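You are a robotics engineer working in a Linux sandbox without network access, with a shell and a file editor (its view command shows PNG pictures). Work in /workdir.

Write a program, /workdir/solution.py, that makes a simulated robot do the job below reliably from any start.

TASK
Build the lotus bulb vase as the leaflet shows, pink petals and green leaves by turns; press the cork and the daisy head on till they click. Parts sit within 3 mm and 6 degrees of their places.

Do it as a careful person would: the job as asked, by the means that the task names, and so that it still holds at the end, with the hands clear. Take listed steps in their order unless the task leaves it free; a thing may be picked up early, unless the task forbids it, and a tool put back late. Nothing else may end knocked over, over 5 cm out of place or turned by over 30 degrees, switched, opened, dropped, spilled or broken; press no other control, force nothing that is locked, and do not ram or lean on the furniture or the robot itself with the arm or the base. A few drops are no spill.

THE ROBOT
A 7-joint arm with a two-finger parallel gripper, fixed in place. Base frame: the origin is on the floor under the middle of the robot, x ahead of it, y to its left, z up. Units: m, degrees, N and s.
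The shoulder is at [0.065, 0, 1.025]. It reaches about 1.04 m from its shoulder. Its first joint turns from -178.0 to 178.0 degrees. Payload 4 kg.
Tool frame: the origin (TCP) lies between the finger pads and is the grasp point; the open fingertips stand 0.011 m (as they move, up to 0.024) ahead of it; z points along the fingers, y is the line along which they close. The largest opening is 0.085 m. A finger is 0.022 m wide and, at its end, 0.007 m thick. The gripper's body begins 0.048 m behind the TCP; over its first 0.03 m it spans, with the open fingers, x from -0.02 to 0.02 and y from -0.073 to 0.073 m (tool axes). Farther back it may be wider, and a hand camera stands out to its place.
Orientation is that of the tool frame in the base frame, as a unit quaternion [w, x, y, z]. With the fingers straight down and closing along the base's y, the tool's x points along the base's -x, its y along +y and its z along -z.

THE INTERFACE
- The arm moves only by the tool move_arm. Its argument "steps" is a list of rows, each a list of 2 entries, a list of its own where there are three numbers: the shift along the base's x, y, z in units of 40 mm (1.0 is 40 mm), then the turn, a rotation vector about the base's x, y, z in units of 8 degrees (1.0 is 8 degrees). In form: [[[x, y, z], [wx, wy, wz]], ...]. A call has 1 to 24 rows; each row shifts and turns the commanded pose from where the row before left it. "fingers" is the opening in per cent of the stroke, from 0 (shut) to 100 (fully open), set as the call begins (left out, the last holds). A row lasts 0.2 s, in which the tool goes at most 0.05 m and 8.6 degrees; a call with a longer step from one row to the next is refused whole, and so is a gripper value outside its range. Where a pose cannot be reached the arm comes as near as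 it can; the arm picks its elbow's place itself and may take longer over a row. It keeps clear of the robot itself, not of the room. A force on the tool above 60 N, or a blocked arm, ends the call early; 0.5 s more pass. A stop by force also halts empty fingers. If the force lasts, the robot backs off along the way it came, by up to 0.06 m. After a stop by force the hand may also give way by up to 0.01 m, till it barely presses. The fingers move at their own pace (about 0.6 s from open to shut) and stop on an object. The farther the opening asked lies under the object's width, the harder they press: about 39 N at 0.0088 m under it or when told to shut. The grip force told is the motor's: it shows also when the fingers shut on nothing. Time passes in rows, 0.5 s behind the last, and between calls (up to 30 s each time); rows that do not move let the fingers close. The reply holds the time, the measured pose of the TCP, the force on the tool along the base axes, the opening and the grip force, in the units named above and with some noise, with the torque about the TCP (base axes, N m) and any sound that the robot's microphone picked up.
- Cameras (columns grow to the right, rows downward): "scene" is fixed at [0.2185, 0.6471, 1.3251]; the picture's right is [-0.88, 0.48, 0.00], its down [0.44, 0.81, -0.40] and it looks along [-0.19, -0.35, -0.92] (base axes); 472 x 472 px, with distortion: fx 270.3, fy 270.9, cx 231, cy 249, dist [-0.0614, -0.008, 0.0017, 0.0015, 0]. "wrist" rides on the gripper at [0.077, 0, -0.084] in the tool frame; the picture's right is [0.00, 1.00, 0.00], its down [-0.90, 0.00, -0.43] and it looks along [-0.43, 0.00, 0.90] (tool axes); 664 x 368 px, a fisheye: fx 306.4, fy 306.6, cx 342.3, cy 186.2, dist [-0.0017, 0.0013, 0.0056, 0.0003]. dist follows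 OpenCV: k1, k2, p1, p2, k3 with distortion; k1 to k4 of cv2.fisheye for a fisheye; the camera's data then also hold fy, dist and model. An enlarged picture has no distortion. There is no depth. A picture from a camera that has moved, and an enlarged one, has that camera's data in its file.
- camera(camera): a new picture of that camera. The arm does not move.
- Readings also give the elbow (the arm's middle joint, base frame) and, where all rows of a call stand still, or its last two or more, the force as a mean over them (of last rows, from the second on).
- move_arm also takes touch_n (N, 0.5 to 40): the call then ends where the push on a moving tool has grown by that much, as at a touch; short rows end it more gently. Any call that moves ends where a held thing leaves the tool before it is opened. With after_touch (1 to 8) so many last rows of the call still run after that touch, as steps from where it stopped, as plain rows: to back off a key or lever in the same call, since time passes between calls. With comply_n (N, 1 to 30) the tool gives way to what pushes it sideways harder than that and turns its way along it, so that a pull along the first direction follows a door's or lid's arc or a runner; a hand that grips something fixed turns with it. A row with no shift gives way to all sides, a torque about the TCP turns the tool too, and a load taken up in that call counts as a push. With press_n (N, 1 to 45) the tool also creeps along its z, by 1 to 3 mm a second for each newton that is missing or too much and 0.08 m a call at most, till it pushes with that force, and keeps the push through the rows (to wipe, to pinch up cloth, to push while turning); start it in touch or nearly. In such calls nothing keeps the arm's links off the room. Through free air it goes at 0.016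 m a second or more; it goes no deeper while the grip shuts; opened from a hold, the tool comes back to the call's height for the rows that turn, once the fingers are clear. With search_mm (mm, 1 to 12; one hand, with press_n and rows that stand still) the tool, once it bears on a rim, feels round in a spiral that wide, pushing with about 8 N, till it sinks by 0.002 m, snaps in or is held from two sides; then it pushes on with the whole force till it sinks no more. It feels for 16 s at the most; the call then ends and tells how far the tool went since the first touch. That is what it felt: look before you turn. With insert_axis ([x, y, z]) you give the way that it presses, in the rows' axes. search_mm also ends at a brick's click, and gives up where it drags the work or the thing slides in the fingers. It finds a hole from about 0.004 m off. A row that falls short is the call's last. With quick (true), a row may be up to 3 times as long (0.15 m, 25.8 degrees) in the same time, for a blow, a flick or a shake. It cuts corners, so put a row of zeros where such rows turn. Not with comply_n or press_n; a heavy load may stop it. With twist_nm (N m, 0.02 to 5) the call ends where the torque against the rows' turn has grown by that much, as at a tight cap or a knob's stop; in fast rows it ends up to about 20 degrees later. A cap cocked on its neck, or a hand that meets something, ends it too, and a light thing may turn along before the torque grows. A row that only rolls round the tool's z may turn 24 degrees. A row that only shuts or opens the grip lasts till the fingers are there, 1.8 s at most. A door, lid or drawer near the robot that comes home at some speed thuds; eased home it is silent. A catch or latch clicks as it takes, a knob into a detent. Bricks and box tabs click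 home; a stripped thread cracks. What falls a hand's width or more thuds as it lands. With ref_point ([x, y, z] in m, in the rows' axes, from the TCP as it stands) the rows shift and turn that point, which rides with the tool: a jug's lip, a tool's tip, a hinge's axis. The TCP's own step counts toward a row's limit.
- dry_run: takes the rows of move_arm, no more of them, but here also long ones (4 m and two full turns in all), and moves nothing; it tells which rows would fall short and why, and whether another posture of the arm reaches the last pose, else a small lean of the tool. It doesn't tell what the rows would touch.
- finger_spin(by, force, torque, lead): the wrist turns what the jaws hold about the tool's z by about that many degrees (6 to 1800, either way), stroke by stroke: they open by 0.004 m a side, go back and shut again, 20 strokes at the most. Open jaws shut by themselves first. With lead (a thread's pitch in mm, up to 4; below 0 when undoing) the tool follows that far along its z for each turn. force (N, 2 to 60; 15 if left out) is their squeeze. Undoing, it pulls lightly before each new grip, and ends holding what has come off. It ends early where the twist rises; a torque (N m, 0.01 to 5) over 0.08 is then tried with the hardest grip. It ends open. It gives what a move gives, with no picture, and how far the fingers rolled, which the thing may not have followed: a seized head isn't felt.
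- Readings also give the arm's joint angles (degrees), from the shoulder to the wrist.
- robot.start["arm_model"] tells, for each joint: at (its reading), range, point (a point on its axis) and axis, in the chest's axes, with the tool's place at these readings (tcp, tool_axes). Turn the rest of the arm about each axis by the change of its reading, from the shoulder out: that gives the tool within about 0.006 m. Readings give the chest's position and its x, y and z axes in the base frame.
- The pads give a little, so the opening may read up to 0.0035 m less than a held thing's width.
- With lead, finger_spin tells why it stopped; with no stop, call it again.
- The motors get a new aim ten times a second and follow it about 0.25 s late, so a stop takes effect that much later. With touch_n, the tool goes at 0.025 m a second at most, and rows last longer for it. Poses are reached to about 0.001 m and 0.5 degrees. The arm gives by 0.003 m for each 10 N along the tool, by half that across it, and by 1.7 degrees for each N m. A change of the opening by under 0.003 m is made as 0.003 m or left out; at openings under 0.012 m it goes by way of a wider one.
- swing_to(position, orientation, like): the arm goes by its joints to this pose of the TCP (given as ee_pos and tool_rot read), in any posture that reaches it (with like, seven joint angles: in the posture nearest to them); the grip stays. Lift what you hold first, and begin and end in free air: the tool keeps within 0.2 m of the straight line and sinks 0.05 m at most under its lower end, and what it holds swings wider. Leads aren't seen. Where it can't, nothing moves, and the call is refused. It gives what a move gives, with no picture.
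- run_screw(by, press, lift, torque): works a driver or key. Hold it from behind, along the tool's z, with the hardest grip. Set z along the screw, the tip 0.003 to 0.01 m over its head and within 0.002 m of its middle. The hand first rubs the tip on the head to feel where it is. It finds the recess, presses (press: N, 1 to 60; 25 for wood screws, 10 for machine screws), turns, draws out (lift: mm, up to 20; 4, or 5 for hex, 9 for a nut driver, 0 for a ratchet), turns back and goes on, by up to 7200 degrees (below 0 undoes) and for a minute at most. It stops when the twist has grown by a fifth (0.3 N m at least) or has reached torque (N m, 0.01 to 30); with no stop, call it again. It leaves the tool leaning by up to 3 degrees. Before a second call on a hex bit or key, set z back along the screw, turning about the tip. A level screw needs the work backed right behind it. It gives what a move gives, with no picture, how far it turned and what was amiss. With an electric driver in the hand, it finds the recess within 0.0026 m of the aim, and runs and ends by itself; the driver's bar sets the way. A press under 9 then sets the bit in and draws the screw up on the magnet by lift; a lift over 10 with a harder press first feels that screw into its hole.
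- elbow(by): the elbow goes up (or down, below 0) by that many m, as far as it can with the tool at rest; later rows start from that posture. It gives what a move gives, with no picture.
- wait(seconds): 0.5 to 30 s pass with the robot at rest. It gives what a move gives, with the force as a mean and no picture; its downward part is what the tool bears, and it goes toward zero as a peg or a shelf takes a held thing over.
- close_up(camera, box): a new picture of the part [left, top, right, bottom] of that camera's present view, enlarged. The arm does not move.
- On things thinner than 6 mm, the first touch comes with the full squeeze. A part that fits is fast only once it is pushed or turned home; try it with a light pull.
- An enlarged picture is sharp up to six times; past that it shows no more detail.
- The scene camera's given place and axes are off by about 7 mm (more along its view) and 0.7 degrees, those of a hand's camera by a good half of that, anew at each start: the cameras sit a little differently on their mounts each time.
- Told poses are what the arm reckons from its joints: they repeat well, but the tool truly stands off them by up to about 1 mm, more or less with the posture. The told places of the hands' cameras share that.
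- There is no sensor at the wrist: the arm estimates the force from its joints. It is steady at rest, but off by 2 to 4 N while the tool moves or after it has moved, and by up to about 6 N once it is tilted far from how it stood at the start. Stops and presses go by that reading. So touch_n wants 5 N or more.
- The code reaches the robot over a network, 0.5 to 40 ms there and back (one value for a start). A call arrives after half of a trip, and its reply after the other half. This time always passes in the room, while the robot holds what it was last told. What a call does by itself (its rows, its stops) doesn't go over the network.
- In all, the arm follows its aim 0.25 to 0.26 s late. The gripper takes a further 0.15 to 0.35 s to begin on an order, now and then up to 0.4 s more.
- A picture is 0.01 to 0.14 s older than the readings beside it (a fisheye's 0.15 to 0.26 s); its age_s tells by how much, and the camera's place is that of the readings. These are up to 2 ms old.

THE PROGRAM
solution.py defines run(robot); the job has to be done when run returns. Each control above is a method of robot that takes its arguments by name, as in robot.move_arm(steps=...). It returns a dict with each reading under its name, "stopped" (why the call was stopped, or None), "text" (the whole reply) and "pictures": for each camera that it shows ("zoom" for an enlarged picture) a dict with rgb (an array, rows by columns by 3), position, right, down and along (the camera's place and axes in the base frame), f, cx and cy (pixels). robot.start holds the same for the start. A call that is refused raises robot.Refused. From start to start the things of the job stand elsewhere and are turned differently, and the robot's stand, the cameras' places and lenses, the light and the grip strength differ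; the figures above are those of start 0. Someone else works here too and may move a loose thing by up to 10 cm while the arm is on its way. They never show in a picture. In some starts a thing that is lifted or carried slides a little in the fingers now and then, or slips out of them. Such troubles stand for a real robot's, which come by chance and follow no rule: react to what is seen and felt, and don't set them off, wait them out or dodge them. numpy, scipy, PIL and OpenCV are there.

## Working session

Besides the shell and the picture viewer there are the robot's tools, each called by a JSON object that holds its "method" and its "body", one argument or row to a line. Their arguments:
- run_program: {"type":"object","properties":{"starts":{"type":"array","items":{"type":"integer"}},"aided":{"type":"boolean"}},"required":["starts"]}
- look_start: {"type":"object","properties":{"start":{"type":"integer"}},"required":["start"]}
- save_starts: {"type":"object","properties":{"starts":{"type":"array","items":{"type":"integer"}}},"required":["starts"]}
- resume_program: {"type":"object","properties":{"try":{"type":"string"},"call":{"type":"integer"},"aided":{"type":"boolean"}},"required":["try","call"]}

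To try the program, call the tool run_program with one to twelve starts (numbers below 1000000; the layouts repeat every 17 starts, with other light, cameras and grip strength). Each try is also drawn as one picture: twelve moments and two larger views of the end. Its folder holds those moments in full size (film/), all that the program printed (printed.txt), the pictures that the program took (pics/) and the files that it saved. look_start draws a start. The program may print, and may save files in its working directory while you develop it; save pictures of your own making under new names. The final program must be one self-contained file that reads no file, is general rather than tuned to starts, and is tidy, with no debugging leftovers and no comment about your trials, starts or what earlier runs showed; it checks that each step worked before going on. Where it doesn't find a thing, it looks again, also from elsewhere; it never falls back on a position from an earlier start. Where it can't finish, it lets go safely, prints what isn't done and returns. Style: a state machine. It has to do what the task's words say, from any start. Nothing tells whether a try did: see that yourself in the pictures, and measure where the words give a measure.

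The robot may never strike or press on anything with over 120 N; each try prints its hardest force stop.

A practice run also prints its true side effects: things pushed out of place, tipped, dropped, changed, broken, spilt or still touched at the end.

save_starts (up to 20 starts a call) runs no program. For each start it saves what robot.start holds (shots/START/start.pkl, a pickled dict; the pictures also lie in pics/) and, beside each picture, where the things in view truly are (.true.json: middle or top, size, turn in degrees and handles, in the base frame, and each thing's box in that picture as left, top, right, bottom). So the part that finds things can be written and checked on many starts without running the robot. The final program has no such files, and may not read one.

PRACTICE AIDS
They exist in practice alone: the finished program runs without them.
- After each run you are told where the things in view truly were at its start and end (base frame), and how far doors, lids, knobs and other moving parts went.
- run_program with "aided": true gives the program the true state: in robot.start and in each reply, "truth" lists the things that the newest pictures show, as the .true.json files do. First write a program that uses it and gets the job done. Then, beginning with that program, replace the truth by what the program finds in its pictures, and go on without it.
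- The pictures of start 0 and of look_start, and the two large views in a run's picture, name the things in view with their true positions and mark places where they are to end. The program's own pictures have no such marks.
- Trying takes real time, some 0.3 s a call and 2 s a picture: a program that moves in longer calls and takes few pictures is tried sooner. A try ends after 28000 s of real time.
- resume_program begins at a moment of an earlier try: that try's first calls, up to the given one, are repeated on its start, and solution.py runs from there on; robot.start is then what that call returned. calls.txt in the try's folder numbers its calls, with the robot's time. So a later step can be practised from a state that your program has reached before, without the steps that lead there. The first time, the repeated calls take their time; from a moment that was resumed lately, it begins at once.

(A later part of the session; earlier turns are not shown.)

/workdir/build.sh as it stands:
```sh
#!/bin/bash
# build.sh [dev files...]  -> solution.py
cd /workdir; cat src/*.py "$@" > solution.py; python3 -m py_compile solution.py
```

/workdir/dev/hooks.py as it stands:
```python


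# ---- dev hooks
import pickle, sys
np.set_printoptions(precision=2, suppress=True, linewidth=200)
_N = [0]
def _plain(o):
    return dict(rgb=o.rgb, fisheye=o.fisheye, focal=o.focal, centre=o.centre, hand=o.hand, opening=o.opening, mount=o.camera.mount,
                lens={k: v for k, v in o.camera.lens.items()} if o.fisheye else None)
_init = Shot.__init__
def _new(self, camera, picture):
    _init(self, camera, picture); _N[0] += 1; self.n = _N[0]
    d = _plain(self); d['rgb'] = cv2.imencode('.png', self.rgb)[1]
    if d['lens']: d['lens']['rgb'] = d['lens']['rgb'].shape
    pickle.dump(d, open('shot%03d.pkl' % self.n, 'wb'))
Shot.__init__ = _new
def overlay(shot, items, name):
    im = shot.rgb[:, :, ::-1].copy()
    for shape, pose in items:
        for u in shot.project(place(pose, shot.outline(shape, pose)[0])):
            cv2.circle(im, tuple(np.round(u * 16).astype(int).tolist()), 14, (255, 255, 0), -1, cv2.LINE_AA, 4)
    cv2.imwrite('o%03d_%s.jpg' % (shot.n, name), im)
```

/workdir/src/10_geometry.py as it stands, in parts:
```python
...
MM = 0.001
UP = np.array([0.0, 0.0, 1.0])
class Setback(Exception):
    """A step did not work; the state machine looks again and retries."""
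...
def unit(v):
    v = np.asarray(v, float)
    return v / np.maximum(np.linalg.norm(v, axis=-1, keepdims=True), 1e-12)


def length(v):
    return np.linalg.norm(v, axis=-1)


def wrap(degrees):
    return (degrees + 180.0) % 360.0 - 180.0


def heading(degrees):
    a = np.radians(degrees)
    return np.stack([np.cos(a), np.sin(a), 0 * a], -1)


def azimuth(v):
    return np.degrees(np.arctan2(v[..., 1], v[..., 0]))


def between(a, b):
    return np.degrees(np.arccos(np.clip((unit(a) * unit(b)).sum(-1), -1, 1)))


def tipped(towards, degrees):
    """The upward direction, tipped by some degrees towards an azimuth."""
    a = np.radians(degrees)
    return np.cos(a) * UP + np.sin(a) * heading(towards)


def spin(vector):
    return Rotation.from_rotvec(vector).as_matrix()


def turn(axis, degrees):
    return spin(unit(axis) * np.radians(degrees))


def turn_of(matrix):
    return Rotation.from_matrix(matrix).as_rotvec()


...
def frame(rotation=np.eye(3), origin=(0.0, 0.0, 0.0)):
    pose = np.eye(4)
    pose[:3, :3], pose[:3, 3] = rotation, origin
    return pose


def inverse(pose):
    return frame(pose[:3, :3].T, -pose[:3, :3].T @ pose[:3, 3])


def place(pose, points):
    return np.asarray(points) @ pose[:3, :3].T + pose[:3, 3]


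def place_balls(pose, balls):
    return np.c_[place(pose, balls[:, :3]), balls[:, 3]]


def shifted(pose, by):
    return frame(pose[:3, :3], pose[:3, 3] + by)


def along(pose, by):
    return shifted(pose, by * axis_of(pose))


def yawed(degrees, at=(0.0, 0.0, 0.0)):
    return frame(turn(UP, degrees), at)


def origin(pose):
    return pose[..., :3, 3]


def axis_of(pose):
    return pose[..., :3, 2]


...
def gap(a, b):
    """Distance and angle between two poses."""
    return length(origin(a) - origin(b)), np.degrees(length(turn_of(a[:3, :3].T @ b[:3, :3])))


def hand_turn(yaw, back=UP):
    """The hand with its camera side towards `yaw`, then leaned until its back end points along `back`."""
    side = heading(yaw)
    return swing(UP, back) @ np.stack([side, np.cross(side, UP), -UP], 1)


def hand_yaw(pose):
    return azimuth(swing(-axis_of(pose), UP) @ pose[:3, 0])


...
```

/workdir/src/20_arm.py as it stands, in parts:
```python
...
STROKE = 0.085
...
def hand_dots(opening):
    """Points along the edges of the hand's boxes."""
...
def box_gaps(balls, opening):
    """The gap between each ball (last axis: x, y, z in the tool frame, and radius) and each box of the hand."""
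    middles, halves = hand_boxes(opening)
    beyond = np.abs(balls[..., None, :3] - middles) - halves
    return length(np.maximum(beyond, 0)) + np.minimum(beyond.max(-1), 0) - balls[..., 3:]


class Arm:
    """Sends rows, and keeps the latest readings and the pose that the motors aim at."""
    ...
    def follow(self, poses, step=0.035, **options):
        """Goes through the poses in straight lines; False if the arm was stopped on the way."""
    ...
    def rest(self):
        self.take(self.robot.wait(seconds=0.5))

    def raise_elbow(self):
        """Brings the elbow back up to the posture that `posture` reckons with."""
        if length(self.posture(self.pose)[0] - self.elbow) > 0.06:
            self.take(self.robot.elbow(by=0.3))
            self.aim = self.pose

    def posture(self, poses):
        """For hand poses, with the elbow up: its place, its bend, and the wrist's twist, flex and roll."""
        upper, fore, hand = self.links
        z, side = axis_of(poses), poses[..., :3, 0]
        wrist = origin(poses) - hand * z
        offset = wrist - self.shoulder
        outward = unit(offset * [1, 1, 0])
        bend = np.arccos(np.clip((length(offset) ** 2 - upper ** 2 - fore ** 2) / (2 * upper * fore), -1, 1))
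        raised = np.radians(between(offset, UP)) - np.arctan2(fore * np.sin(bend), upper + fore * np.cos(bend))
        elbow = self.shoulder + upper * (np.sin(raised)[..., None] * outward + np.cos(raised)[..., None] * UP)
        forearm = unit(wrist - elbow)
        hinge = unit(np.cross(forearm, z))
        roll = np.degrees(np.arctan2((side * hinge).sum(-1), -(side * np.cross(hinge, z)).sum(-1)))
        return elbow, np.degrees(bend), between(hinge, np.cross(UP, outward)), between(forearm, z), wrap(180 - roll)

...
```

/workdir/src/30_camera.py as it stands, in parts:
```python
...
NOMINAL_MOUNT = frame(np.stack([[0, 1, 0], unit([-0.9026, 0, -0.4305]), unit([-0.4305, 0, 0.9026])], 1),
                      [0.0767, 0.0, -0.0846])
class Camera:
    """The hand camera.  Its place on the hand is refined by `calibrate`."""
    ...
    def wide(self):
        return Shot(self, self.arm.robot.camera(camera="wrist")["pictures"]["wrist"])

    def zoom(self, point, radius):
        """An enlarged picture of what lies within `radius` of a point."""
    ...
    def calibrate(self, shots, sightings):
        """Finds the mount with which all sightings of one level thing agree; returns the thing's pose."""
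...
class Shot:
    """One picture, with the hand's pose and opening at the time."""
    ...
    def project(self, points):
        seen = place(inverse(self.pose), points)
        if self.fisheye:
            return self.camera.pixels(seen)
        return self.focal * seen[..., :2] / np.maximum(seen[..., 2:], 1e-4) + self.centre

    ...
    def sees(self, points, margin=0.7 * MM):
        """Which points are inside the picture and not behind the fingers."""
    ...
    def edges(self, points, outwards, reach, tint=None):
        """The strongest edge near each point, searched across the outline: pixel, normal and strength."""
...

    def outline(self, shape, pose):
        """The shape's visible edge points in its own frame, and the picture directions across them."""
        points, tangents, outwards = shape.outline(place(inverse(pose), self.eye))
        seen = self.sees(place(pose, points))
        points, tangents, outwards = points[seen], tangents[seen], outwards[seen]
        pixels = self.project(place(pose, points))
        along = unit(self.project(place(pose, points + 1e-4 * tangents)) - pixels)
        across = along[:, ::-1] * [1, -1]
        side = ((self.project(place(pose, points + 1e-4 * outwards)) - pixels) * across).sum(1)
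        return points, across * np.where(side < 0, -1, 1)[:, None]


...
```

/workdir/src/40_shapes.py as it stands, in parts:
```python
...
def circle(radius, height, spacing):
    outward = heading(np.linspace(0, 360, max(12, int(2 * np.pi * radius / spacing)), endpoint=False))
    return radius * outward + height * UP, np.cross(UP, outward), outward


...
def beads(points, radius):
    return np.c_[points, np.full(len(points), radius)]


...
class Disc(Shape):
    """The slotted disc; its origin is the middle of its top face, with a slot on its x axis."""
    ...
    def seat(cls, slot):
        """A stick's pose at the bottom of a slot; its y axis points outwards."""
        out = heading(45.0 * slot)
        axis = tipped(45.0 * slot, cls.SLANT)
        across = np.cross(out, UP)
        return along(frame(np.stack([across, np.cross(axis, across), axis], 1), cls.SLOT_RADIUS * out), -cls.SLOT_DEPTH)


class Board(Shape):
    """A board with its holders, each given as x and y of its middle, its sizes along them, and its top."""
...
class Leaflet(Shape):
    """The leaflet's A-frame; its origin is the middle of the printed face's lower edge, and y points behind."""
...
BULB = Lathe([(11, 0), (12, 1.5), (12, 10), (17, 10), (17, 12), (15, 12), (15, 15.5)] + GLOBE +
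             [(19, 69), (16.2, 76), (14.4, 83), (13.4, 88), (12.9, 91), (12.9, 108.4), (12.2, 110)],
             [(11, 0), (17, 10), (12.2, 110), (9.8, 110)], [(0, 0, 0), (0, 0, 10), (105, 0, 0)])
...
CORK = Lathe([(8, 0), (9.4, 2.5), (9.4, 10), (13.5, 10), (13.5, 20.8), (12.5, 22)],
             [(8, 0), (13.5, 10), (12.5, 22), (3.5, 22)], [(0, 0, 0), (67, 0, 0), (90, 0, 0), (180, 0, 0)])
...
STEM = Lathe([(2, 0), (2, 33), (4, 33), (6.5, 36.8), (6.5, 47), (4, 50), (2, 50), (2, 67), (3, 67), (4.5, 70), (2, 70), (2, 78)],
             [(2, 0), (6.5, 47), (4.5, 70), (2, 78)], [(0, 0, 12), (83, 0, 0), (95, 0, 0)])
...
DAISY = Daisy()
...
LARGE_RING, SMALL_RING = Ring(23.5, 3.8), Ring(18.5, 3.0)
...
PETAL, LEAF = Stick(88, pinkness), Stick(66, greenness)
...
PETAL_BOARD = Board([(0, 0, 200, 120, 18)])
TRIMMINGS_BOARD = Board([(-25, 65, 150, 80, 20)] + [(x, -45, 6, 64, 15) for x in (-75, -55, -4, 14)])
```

```bash
cd /workdir; python3 - <<'E'
s=open('src/20_arm.py').read()
s=s.replace("-(side * np.cross(hinge, z)).sum(-1)))","(side * np.cross(z, hinge)).sum(-1)))").replace("wrap(180 - roll)","roll")
open('src/20_arm.py','w').write(s)
s=open('src/30_camera.py').read()
i=s.index('    def outline(self, shape, pose):')
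s=s[:i]+'''    def outline(self, shape, pose, screen=None):
        """The shape's visible edge points in its own frame, and the picture directions across them."""
        points, tangents, outwards = shape.outline(place(inverse(pose), self.eye))
        seen = self.sees(place(pose, points))
        if screen is not None:
            seen &= ~screen(place(pose, points), self.eye)
        points, tangents, outwards = points[seen], tangents[seen], outwards[seen]
        pixels = self.project(place(pose, points))
        across = unit(self.project(place(pose, points + 1e-4 * tangents)) - pixels)[:, ::-1] * [1, -1]
        side = ((self.project(place(pose, points + 1e-4 * outwards)) - pixels) * across).sum(1)
        return points, across * np.where(side < 0, -1, 1)[:, None]


def fit(shape, guess, shots, slack, about=None, screen=None, reaches=(2.0, 1.0, 0.5, 0.3)):
    """Moves a shape until its outline lies on the pictures' edges.

    `slack` is how far the guess may be off: mm along, then degrees round, the axes of the frame `about`.
    `screen(points, eye)` tells which points other things hide.  `reaches` are the search widths in mm.
    Returns the pose and the share of the outline that was found.
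    """
    about = guess if about is None else about
    held = inverse(about) @ guess
    stiffness = 1 / np.r_[np.multiply(slack[:3], MM), np.radians(slack[3:]), 0.05 * MM] ** 2
    change, support = np.zeros(7), 0.0

    def moved(by):
        return about @ frame(spin(by[3:6]), by[:3]) @ held

    for reach in reaches:
        found, total, pose = [], 0, moved(change)
        for shot in shots:
            points, across = shot.outline(shape, pose, screen)
            total += len(points)
            if len(points):
                scale = shot.scale(origin(pose)) * MM
                pixels, normal, strength = shot.edges(place(pose, points), across, max(reach * scale, 2.5),
                                                      shape.tint if reach > 0.6 else None)
                keep = strength > 3.0
                found.append((shot, points[keep], pixels[keep], normal[keep], max(scale, 4.0)))
        if sum(len(f[1]) for f in found) < 12:
            return guess, 0.0

        def misses(by):
            """In mm across the outline; the last entry of `by` lets all edges lie a little outside it."""
            return by[6] / MM + np.concatenate([((shot.project(place(moved(by), points)) - pixels) * normal).sum(1) / scale
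                                                for shot, points, pixels, normal, scale in found])

        miss = misses(change)
        slopes = np.stack([(misses(change + nudge) - miss) / 1e-5 for nudge in 1e-5 * np.eye(7)], 1)
        step = np.zeros(7)
        for spread in reach * np.array([0.8, 0.5, 0.3, 0.2, 0.2]):
            weight = 0.1 / spread ** 2 / (1 + ((miss + slopes @ step) / spread) ** 2) ** 2
            step = -np.linalg.solve(slopes.T @ (slopes * weight[:, None]) + np.diag(stiffness),
                                    slopes.T @ (weight * miss) + stiffness * change)
        change = change + step
        support = np.sum(np.abs(miss + slopes @ step) < 0.2) / total
    return moved(change), support
'''
open('src/30_camera.py','w').write(s)
E
cat > src/50_scene.py <<'E'


# ------------------------------------------------------------------------------------- scene

class Thing:
    """Something on the table; `pose` is None while its place is unknown."""

    def __init__(self, name, shape):
        self.name, self.shape, self.pose = name, shape, None

    def balls(self):
        return place_balls(self.pose, self.shape.balls)

    def solids(self):
        return [planes @ inverse(self.pose) for planes in self.shape.solids]


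def depth_in(planes, points):
    """How far points are outside a convex solid; below zero they are inside it."""
    return (points @ planes[:, :3].T + planes[:, 3]).max(-1)


class Scene:
    """The table and everything known to be on it."""
    NEAR = 0.02

    def __init__(self):
        self.table = None
        self.disc, self.leaflet = Thing("disc", Disc()), Thing("leaflet", Leaflet())
        self.boards = [Thing("petal board", PETAL_BOARD), Thing("trimmings board", TRIMMINGS_BOARD)]
        self.parts = [Thing(name, shape) for name, shape in
                      [("large ring", LARGE_RING), ("bulb", BULB), ("small ring", SMALL_RING), ("cork", CORK)] +
                      4 * [("petal", PETAL)] + 4 * [("leaf", LEAF)] + [("stem", STEM), ("daisy", DAISY)]]

    def known(self, skip=()):
        return [thing for thing in [self.disc, self.leaflet] + self.boards + self.parts
                if thing.pose is not None and thing not in skip]

    def floor(self, points):
        """The height of the table, board, holder or disc under each point."""
        height = np.full(points.shape[:-1], self.table)
        for thing in self.known([self.leaflet]):
            for planes in thing.solids():
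                over = depth_in(planes[:-1], points) < 0
                height = np.where(over, np.maximum(height, -planes[-1, 3] + thing.pose[2, :3] @ np.zeros(3)), height)
        return height

    def dropped(self, shape, pose, sunk=0.0):
        """The pose moved up or down until the shape rests on what is under it."""
        balls = place_balls(pose, shape.balls)
        return shifted(pose, UP * ((self.floor(balls[:, :3]) + balls[:, 3] - balls[:, 2]).max() - sunk))

    def screen(self, *skip):
        """A test for which points the other things hide from an eye."""
        balls = np.concatenate([thing.balls() for thing in self.known(skip)] + [np.zeros((0, 4))])
        balls[:, 3] = np.maximum(balls[:, 3] + 0.5 * MM, 3 * MM)
        solids = [planes for thing in self.known(skip + (self.leaflet,)) for planes in thing.solids()]

        def hidden(points, eye):
            sight, middles = unit(points - eye), balls[:, :3] - eye
            ahead = sight @ middles.T
            crossed = (middles ** 2).sum(1) - ahead ** 2 < balls[:, 3] ** 2
            behind = (crossed & (ahead > 0) & (ahead < length(points - eye)[:, None] + balls[:, 3] - 2 * MM)).any(1)
            for planes, back in product(solids, (0, 5 * MM, 12 * MM)):
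                behind |= depth_in(planes, points - back * sight) < -0.5 * MM
            return behind
        return hidden

    def gaps(self, hands, opening, skip=(), load=np.zeros((0, 4))):
        """For each hand pose, the gap from the hand and its load to the table and to each thing."""
        body = np.r_[beads(hand_dots(opening), 0), load]
        points = body[:, :3] @ hands[:, :3, :3].transpose(0, 2, 1) + origin(hands)[:, None]
        radii = np.broadcast_to(body[:, 3], points.shape[:2])
        columns = [(points[..., 2] - radii).min(1) - self.table]
        for thing in self.known(skip):
            nearest = np.full(len(hands), self.NEAR)
            for planes in thing.solids():
                low = points[..., 2] - radii < self.NEAR - planes[-1, 3]
                np.minimum.at(nearest, np.nonzero(low)[0], depth_in(planes, points[low]) - radii[low])
            if len(thing.shape.balls):
                nearest = np.minimum(nearest, self.ball_gaps(thing.balls(), hands, opening, load))
            columns.append(nearest)
        return np.stack(columns, 1)

    def ball_gaps(self, balls, hands, opening, load):
        middle = balls[:, :3].mean(0)
        balls = np.r_[[[*middle, (length(balls[:, :3] - middle) + balls[:, 3]).max()]], balls]
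        local = np.concatenate([(balls[:, :3] - origin(hands)[:, None]) @ hands[:, :3, :3],
                                np.broadcast_to(balls[:, 3:], (len(hands), len(balls), 1))], 2)

        def gaps(some):
            nearest = box_gaps(some, opening).min(-1)
            if len(load):
                nearest = np.minimum(nearest, (length(some[..., None, :3] - load[:, :3]) - load[:, 3]).min(-1) - some[..., 3])
            return nearest

        nearest = np.full(len(hands), self.NEAR)
        close = np.nonzero(gaps(local[:, 0]) < self.NEAR)[0]
        for first in range(0, len(close), 100):
            nearest[close[first:first + 100]] = gaps(local[close[first:first + 100], 1:]).min(1)
        return nearest
E
sed -i 's/-planes\[-1, 3\] + thing.pose\[2, :3\] @ np.zeros(3))/-planes[-1, 3])/' src/50_scene.py
cat > src/60_planner.py <<'E'


# ----------------------------------------------------------------------------------- planner

Plan = namedtuple("Plan", "grip hand target release final")


class Planner:
    """Chooses grips, viewpoints and paths that the arm reaches and that keep clear of everything."""
    BACK_OFF = 0.045

    def __init__(self, arm, camera, scene):
        self.arm, self.camera, self.scene = arm, camera, scene
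        self.failed = []

    def effort(self, hands, openings, skip=(), margin=8 * MM, least=0.6 * MM):
        """How awkward each hand pose is; infinite where it is out of reach or touches something."""
        ease = self.arm.ease(hands)
        corners = hand_dots(openings[0])[::3]
        usable = (ease > 0) & ((hands[:, 2, :3] @ corners.T).min(1) + hands[:, 2, 3] > self.scene.table)
        cost = np.full(len(hands), np.inf)
        if usable.any():
            gaps = np.min([self.scene.gaps(hands[usable], opening, skip) for opening in openings], 0)
            cost[usable] = (np.clip(1 - ease[usable] / 20, 0, 1) ** 2 + (np.clip(1 - gaps / margin, 0, 1) ** 2).sum(1) +
                            np.where(gaps.min(1) < least, np.inf, 0))
        for hand in self.failed:
            alike = (length(origin(hands) - origin(hand)) < 0.03) & ((hands[:, :3, :3] * hand[:3, :3]).sum((1, 2)) > 2.85)
            cost += alike
        return cost

    def holds(self, part, pose, skip=()):
        """For each grip of a part at this pose: the least effort, and the hand's pose that has it."""
        turned = np.array([pose @ yawed(angle) for angle in part.shape.turns])
        costs, poses = [], []
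        for grip in part.shape.grips:
            hands = turned @ grip.hand
            cost = self.effort(hands, (grip.opening, grip.width), (part, *skip))
            cost += np.where(self.arm.ease(hands @ frame(origin=-self.BACK_OFF * UP)) > 0, 0, np.inf)
            cost += np.abs(self.arm.posture(hands)[4] - self.arm.joints[6]) / 1000
            costs.append(cost.min())
            poses.append(hands[cost.argmin()])
        return np.array(costs), poses

    def plan(self, part, seats, spare):
        """How to take a part to one of its seats, or to a resting pose from which it can be taken there.

        The hand may let go `spare` short of the seat.
        """
        own = np.array([grip.cost for grip in part.shape.grips])
        take, hands = self.holds(part, part.pose)
        targets = list(seats)
        costs, releases = map(list, zip(*[self.holds(part, along(seat, spare)) for seat in seats]))
        onward = np.zeros(len(seats))
        if (take + own + costs).min() > (own + costs).min() + 4.5:
            targets += self.resting_poses(part)
            for target in targets[len(seats):]:
                cost, release = self.holds(part, target)
                costs.append(cost)
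                releases.append(release)
            onward = np.r_[onward, np.full(len(targets) - len(seats), np.inf)]
            for _ in range(2):
                finish = (costs + onward[:, None]).min(0)
                onward = np.minimum(onward, 1 + (costs + own + finish).min(1))
        total = take + own + costs + onward[:, None]
        if not np.isfinite(total.min()):
            raise Setback(f"there is no way to take hold of the {part.name}")
        target, grip = np.unravel_index(total.argmin(), total.shape)
        return Plan(part.shape.grips[grip], hands[grip], targets[target], releases[target][grip], target < len(seats))

    def resting_poses(self, part):
        spot = self.free_spot(part)
        return [self.scene.dropped(part.shape, frame(turn(UP, yaw) @ turn([0, 1, 0], tilt) @ turn(UP, twist), spot) @
                                   frame(origin=-part.shape.balls[:, :3].mean(0)))
                for tilt, twist, sunk in part.shape.rests if not sunk for yaw in range(0, 360, 30 if tilt % 180 else 360)]

    def free_spot(self, part):
        """The place on a board that has the most level room round it."""
        grid = np.array(list(product(np.arange(-0.1, 0.101, 0.01), np.arange(-0.11, 0.111, 0.01), [Board.THICKNESS * MM])))
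        spots = np.concatenate([place(board.pose, grid) for board in self.scene.boards if board.pose is not None])
        room = np.zeros(len(spots))
        for radius in np.arange(0.005, 0.06, 0.005):
            floor = self.scene.floor(spots[:, None] + radius * heading(np.arange(0, 360, 15)))
            room[(np.abs(floor - spots[:, 2:]).max(1) < MM) & (room > radius - 0.006)] = radius
        others = np.concatenate([thing.balls() for thing in self.scene.known([part])])
        apart = (length(spots[:, None, :2] - others[:, :2]) - others[:, 3]).min(1)
        reach = length((spots - self.arm.shoulder)[:, :2])
        return spots[np.argmax(3 * np.minimum(room, apart) + np.minimum(apart, 0.1) - 0.2 * np.abs(reach - 0.52))]

    def viewpoint(self, point, distance, slant, avoid=(), skip=()):
        """A hand pose that shows a point from about `slant` degrees off the vertical, and not from where `avoid` are."""
        sight = self.camera.mount[:3, :3] @ turn([1, 0, 0], 12) @ UP
        backs = [UP] + [tipped(towards, lean) for towards in range(0, 360, 45) for lean in (12, 24, 36)]
        rotations = [hand_turn(yaw, back) for yaw in range(0, 360, 30) for back in backs]
        hands = np.array([frame(r, point - r @ (origin(self.camera.mount) + distance * sight)) for r in rotations])
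        eyes = origin(hands @ self.camera.mount)
        cost = self.effort(hands, (STROKE,), margin=0.02, least=0.012) + ((between(eyes - point, UP) - slant) / 15) ** 2
        cost += np.abs(self.arm.posture(hands)[4] - self.arm.joints[6]) / 200 + between(-axis_of(hands), UP) / 60
        for eye in avoid:
            cost += 3 * np.clip(1 - between(eyes - point, eye - point) / (1.5 * slant + 10), 0, 1)
        screen = self.scene.screen(*skip)
        for index in np.argsort(cost)[:40]:
            if np.isfinite(cost[index]) and not screen(point[None], eyes[index])[0]:
                return hands[index]
        raise Setback("there is no place to look from")

    def sweep(self, start, end):
        """Closely spaced hand poses on an arc round the shoulder, with the last joint staying in its range."""
        ends = [origin(pose) - self.arm.shoulder for pose in (start, end)]
        bearings = azimuth(ends[0]) + np.array([0, wrap(azimuth(ends[1]) - azimuth(ends[0]))])
        rolls = [self.arm.posture(pose)[4] for pose in (start, end)]
        yaws = [bearing + roll + wrap(hand_yaw(pose) - bearing - roll) for pose, bearing, roll in zip((start, end), bearings, rolls)]
        count = int(max(gap(start, end)[0] / 0.011, (abs(yaws[1] - yaws[0]) + between(axis_of(start), axis_of(end))) / 2.2)) + 2
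        table = np.array([[length(e[:2]), e[2], bearing, yaw, *-axis_of(pose)]
                          for e, bearing, yaw, pose in zip(ends, bearings, yaws, (start, end))])
        return [frame(hand_turn(row[3], unit(row[4:])), self.arm.shoulder + row[0] * heading(row[2]) + row[1] * UP)
                for row in np.linspace(*table, count)]

    def route(self, start, goal, skip, load):
        """The lowest clear way up, across and down; a list of legs, or None."""
        ends = np.array([start, goal])
        needed = np.minimum(self.scene.gaps(ends, self.arm.opening, skip, load).min(0) - 0.7 * MM, 0.012)
        for rise, pull in product(np.arange(0, 0.3, 0.025), (0, 0.7)):
            level = origin(ends)[:, 2].min() + rise
            tops = [shifted(pose, max(level - pose[2, 3], 0) * (UP - pull * unit((origin(pose) - self.arm.shoulder) * [1, 1, 0])))
                    for pose in ends]
            legs = [self.sweep(a, b) for a, b in ((start, tops[0]), tops, (tops[1], goal))]
            poses = np.concatenate(legs)
            if (self.arm.ease(poses).min() > min(self.arm.ease(ends).min(), 0) - 3 and
                    (self.scene.gaps(poses, self.arm.opening, skip, load) > needed).all()):
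                return legs
        return None

    def travel(self, goal, skip=(), load=np.zeros((0, 4))):
        """Takes the hand to a pose through free air, if need be by way of a high, upright one."""
        arm = self.arm
        legs = self.route(arm.aim, goal, skip, load)
        if legs is None:
            bearing = azimuth(origin(arm.aim) + origin(goal) - 2 * arm.shoulder)
            home = frame(hand_turn(bearing), (arm.shoulder + 0.5 * heading(bearing)) * [1, 1, 0] + (self.scene.table + 0.3) * UP)
            halves = self.route(arm.aim, home, skip, load), self.route(home, goal, skip, load)
            legs = halves[0] + halves[1] if all(halves) else None
        arrived = legs is not None and arm.follow([pose for leg in legs for pose in leg[::-3][::-1] if gap(leg[0], pose) > (1e-6, 0.0)] + [goal])
        if arrived:
            arm.raise_elbow()
            if gap(arm.pose, goal)[0] > 3 * MM or gap(arm.pose, goal)[1] > 2:
                arm.follow([goal], step=0.01)
        if not arrived or gap(arm.pose, goal)[0] > 4 * MM or gap(arm.pose, goal)[1] > 3:
            self.failed.append(goal)
            raise Setback(f"the hand did not get where it should ({arm.stopped or 'no way there'})")
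E
cat > dev/survey_test.py <<'E'
def run(robot):
    arm = Arm(robot); cam = Camera(arm); sc = Scene(); pl = Planner(arm, cam, sc); sc.table = .76
    truth = {}
    def note(r):
        for t in r.get('truth', []): truth[(t['name'], tuple(np.round(t['centre'], 2)))] = t
    class Spy:
        def __getattr__(s, k):
            f = getattr(robot, k)
            if not callable(f): return f
            def g(**kw):
                r = f(**kw); note(r); return r
            return g
    note(robot.start); arm.robot = Spy()
    t = [t for t in robot.start['truth'] if 'disc' in t['name']][0]
    D = yawed(t['yaw'], t['centre'][:2] + [.78]); az = azimuth(origin(D) - arm.shoulder)
    arm.raise_elbow()
    for b in (45, az + 22, az - 25):
        pl.travel(frame(hand_turn(b, tipped(b + 180, 30)), (arm.shoulder + .47 * heading(b)) * [1, 1, 0] + 1.12 * UP)); arm.rest(); cam.wide()
    print(np.array(arm.posture(arm.pose)[1:]), arm.joints, [t['name'] for t in truth.values()][14:])
    sc.disc.pose = D; sc.leaflet.pose = yawed(-45, origin(D) + .125 * heading(45) - .02 * UP)
    shots = []; S = []
    for k in range(5):
        pl.travel(pl.viewpoint(origin(D), .24, 33, [s.eye for s in shots])); arm.rest()
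        s = cam.zoom(origin(D), .075); p, sup = fit(Disc(), D, [s], (9, 9, 9, 3, 3, 3), reaches=(7, 5, 3, 1.5, .5, .3)); shots.append(s); S.append(p)
    D = cam.calibrate(shots, S); m = inverse(NOMINAL_MOUNT) @ cam.mount
    print('mount', origin(m) * 1000, np.degrees(turn_of(m[:3, :3])), origin(D) * 1000)
    B = [t for t in truth.values() if 'petal board' in t['name']][0]; P = yawed(B['yaw'], B['centre'][:2] + [.79])
    B = [t for t in truth.values() if 'trimmings' in t['name']][0]; T = yawed(B['yaw'], B['centre'][:2] + [.77])
    eyes = []
    for X, slant in [(origin(P), 25), (origin(P), 25)] + [(place(T, [x, y, 0]), 15) for x, y in ((-.08, -.08), (.08, -.08), (.08, .14), (-.08, .14))]:
        pl.travel(pl.viewpoint(X, .36, slant, eyes if len(eyes) < 2 else [])); arm.rest(); eyes.append(cam.zoom(X, .15).eye)
    pickle.dump((list(truth.values()), D, cam.mount, arm.shoulder), open('truth.pkl', 'wb'))
E
sed -i '/^def simple_travel/,$d' dev/stick_test.py; rm dev/stick_test.py; ./build.sh dev/hooks.py dev/survey_test.py; python3 -c "import solution"
```

```text
(no output)
```

{"method": "run_program", "body": {
  "starts": [5],
  "aided": true
}}

```text
start 5: the program crashed; ended at 14 s after 10 calls; force stops 0; side effects: none; picture: runs/014_start5/film.png
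truly, at the start (base frame, m): slotted lotus disc middle [0.506, 0.338, 0.774], turned -49.0 degrees; pink craft stick petal middle [0.206, 0.471, 0.812], turned 51.0 degrees; green craft stick leaf middle [0.282, 0.41, 0.801], turned 51.0 degrees; pink craft stick petal middle [0.295, 0.502, 0.812], turned 51.0 degrees; green craft stick leaf middle [0.243, 0.441, 0.801], turned 51.0 degrees; pink craft stick petal middle [0.323, 0.377, 0.812], turned 51.0 degrees; green craft stick leaf middle [0.255, 0.535, 0.801], turned 51.0 degrees; pink craft stick petal middle [0.373, 0.44, 0.812], turned 51.0 degrees; green craft stick leaf middle [0.332, 0.472, 0.801], turned 51.0 degrees; large pearl ring middle [0.524, 0.121, 0.779], turned -46.0 degrees; dabbed bulb middle [0.602, 0.191, 0.825], turned -46.0 degrees; small pearl ring middle [0.572, 0.071, 0.778], turned -46.0 degrees; flower stem middle [0.662, 0.151, 0.807], turned -46.0 degrees; cork middle [0.584, -0.013, 0.779], turned -67.0 degrees; daisy head middle [0.65, 0.049, 0.779], turned -46.0 degrees; lotus leaflet middle [0.622, 0.532, 0.893], turned -41.0 degrees
truly, at the end (base frame, m): slotted lotus disc middle [0.506, 0.338, 0.774], turned -49.0 degrees; pink craft stick petal middle [0.206, 0.471, 0.812], turned 51.0 degrees; green craft stick leaf middle [0.282, 0.41, 0.801], turned 51.0 degrees; pink craft stick petal middle [0.295, 0.502, 0.812], turned 51.0 degrees; green craft stick leaf middle [0.243, 0.441, 0.801], turned 51.0 degrees; pink craft stick petal middle [0.323, 0.377, 0.812], turned 51.0 degrees; green craft stick leaf middle [0.255, 0.535, 0.801], turned 51.0 degrees; pink craft stick petal middle [0.373, 0.44, 0.812], turned 51.0 degrees; green craft stick leaf middle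 [0.332, 0.472, 0.801], turned 51.0 degrees; large pearl ring middle [0.524, 0.121, 0.779], turned -46.0 degrees; dabbed bulb middle [0.602, 0.191, 0.825], turned -46.0 degrees; small pearl ring middle [0.572, 0.071, 0.778], turned -46.0 degrees; flower stem middle [0.662, 0.151, 0.807], turned -46.0 degrees; cork middle [0.584, -0.013, 0.779], turned -67.0 degrees; daisy head middle [0.65, 0.049, 0.779], turned -46.0 degrees; trimmings board middle [0.601, 0.106, 0.77], turned -46.0 degrees
[99.64  0.27 49.54 -0.11] [ 21.8   0.4   9.9 100.   -0.2  49.4   0.4] ['daisy head', 'lotus leaflet', 'petal board', 'trimmings board']
Traceback (most recent call last):
  File "solution.py", line 1042, in run
    pl.travel(pl.viewpoint(origin(D), .24, 33, [s.eye for s in shots])); arm.rest()
              ~~~~~~~~~~~~^^^^^^^^^^^^^^^^^^^^^^^^^^^^^^^^^^^^^^^^^^^^
  File "solution.py", line 952, in viewpoint
    raise Setback("there is no place to look from")
<run_path>.Setback: there is no place to look from
```

```bash
cd /workdir; sed -i 's/\[s.eye for s in shots\]))/[s.eye for s in shots], (sc.disc,)))/' dev/survey_test.py; ./build.sh dev/hooks.py dev/survey_test.py; wc -l src/*
```

```text
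  138 src/10_geometry.py
  143 src/20_arm.py
  196 src/30_camera.py
  270 src/40_shapes.py
  101 src/50_scene.py
  149 src/60_planner.py
  997 total
```

{"method": "run_program", "body": {
  "starts": [22],
  "aided": true
}}

```text
start 22: the program ran to its end; ended at 67 s after 47 calls; force stops 0; side effects: none; picture: runs/015_start22/film.png
truly, at the start (base frame, m): slotted lotus disc middle [0.506, 0.338, 0.774], turned -49.0 degrees; pink craft stick petal middle [0.206, 0.471, 0.812], turned 51.0 degrees; green craft stick leaf middle [0.282, 0.41, 0.801], turned 51.0 degrees; pink craft stick petal middle [0.295, 0.502, 0.812], turned 51.0 degrees; green craft stick leaf middle [0.243, 0.441, 0.801], turned 51.0 degrees; pink craft stick petal middle [0.323, 0.377, 0.812], turned 51.0 degrees; green craft stick leaf middle [0.255, 0.535, 0.801], turned 51.0 degrees; pink craft stick petal middle [0.373, 0.44, 0.812], turned 51.0 degrees; green craft stick leaf middle [0.332, 0.472, 0.801], turned 51.0 degrees; large pearl ring middle [0.524, 0.121, 0.779], turned -46.0 degrees; dabbed bulb middle [0.602, 0.191, 0.825], turned -46.0 degrees; small pearl ring middle [0.572, 0.071, 0.778], turned -46.0 degrees; cork middle [0.584, -0.013, 0.779], turned -67.0 degrees; daisy head middle [0.65, 0.049, 0.779], turned -46.0 degrees; petal board middle [0.288, 0.457, 0.769], turned -39.0 degrees
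truly, at the end (base frame, m): slotted lotus disc middle [0.506, 0.338, 0.774], turned -49.0 degrees; pink craft stick petal middle [0.206, 0.471, 0.812], turned 51.0 degrees; green craft stick leaf middle [0.282, 0.41, 0.801], turned 51.0 degrees; pink craft stick petal middle [0.295, 0.502, 0.812], turned 51.0 degrees; green craft stick leaf middle [0.243, 0.441, 0.801], turned 51.0 degrees; pink craft stick petal middle [0.323, 0.377, 0.812], turned 51.0 degrees; green craft stick leaf middle [0.255, 0.535, 0.801], turned 51.0 degrees; pink craft stick petal middle [0.373, 0.44, 0.812], turned 51.0 degrees; green craft stick leaf middle [0.332, 0.472, 0.801], turned 51.0 degrees; large pearl ring middle [0.524, 0.121, 0.779], turned -46.0 degrees; dabbed bulb middle [0.602, 0.191, 0.825], turned -46.0 degrees; small pearl ring middle [0.572, 0.071, 0.778], turned -46.0 degrees; flower stem middle [0.662, 0.151, 0.807], turned -46.0 degrees; cork middle [0.584, -0.013, 0.779], turned -67.0 degrees; daisy head middle [0.65, 0.049, 0.779], turned -46.0 degrees; lotus leaflet middle [0.622, 0.532, 0.893], turned -41.0 degrees
[99.77  0.11 49.38  0.15] [ 44.2  -0.2  32.6 100.7  -0.4  49.3   0.8] ['petal board', 'lotus leaflet', 'flower stem', 'trimmings board']
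mount [-4.17 -3.45  8.24] [ 0.16  0.6  -0.28] [505.99 338.78 779.39]
```

```bash
cd /workdir; cat > dev/off.py <<'E'
# offline helpers: load saved shots as Shot objects
import sys, glob, pickle, types, time
src = ''.join(open(f).read() for f in sorted(glob.glob('/workdir/src/*.py')))
open('/workdir/tmp/sol.py', 'w').write(src); sys.path.insert(0, '/workdir/tmp')
from sol import *
import sol
np.set_printoptions(precision=2, suppress=True, linewidth=200)
class FakeCam(Camera):
    def __init__(s, mount): s.mount = mount; s.lens = None
def load(run, mount=None, which=None):
    cam = FakeCam(mount); shots = {}
    for f in sorted(glob.glob(run + '/shot*.pkl')):
        n = int(f[-7:-4])
        d = pickle.load(open(f, 'rb'))
        if d['lens']: cam.lens = d['lens']
        if which is not None and n not in which: continue
        s = Shot.__new__(Shot); s.rgb = cv2.imdecode(d['rgb'], 1); s.n = n
        s.camera = cam if mount is not None else FakeCam(d['mount']); s.camera.lens = cam.lens
        s.image = cv2.GaussianBlur(s.rgb.astype(np.float32), (0, 0), 0.9); s.size = np.array(s.rgb.shape[1::-1])
        for k in ('fisheye', 'focal', 'centre', 'hand', 'opening'): setattr(s, k, d[k])
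        s.extra = d; shots[n] = s
    return shots
def draw(shot, items, im=None, col=(255, 255, 0), screen=None):
    im = shot.rgb[:, :, ::-1].copy() if im is None else im
    for shape, pose in items:
        for u in shot.project(place(pose, shot.outline(shape, pose, screen)[0])):
            cv2.circle(im, tuple(np.round(u * 16).astype(int).tolist()), 12, col, -1, cv2.LINE_AA, 4)
    return im
def mont(ims, cols, size, out='/workdir/tmp/m.png', labels=None):
    ims = [np.clip(a, 0, 255).astype(np.uint8) for a in ims]; ims = [a if a.ndim == 3 else cv2.cvtColor(a, cv2.COLOR_GRAY2BGR) for a in ims]
    ims = [cv2.resize(a, None, fx=size / max(a.shape[:2]), fy=size / max(a.shape[:2]), interpolation=cv2.INTER_AREA) for a in ims]
    H = max(a.shape[0] for a in ims); W = max(a.shape[1] for a in ims); M = np.zeros(((len(ims) + cols - 1) // cols * H, cols * W, 3), np.uint8)
    for i, a in enumerate(ims):
        if labels: cv2.putText(a, str(labels[i]), (4, 14), 0, .5, (255, 0, 255), 1)
        M[i // cols * H:i // cols * H + a.shape[0], i % cols * W:i % cols * W + a.shape[1]] = a
    cv2.imwrite(out, M)
E
cat > t.py <<'E'
from dev.off import *
S=load('runs/015_start22')
mont([S[n].rgb[:,:,::-1] for n in (1,2,3,4,5,6,9,10,11,12,13,14)],4,390)
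E
python3 t.py
```

```text
(no output)
```

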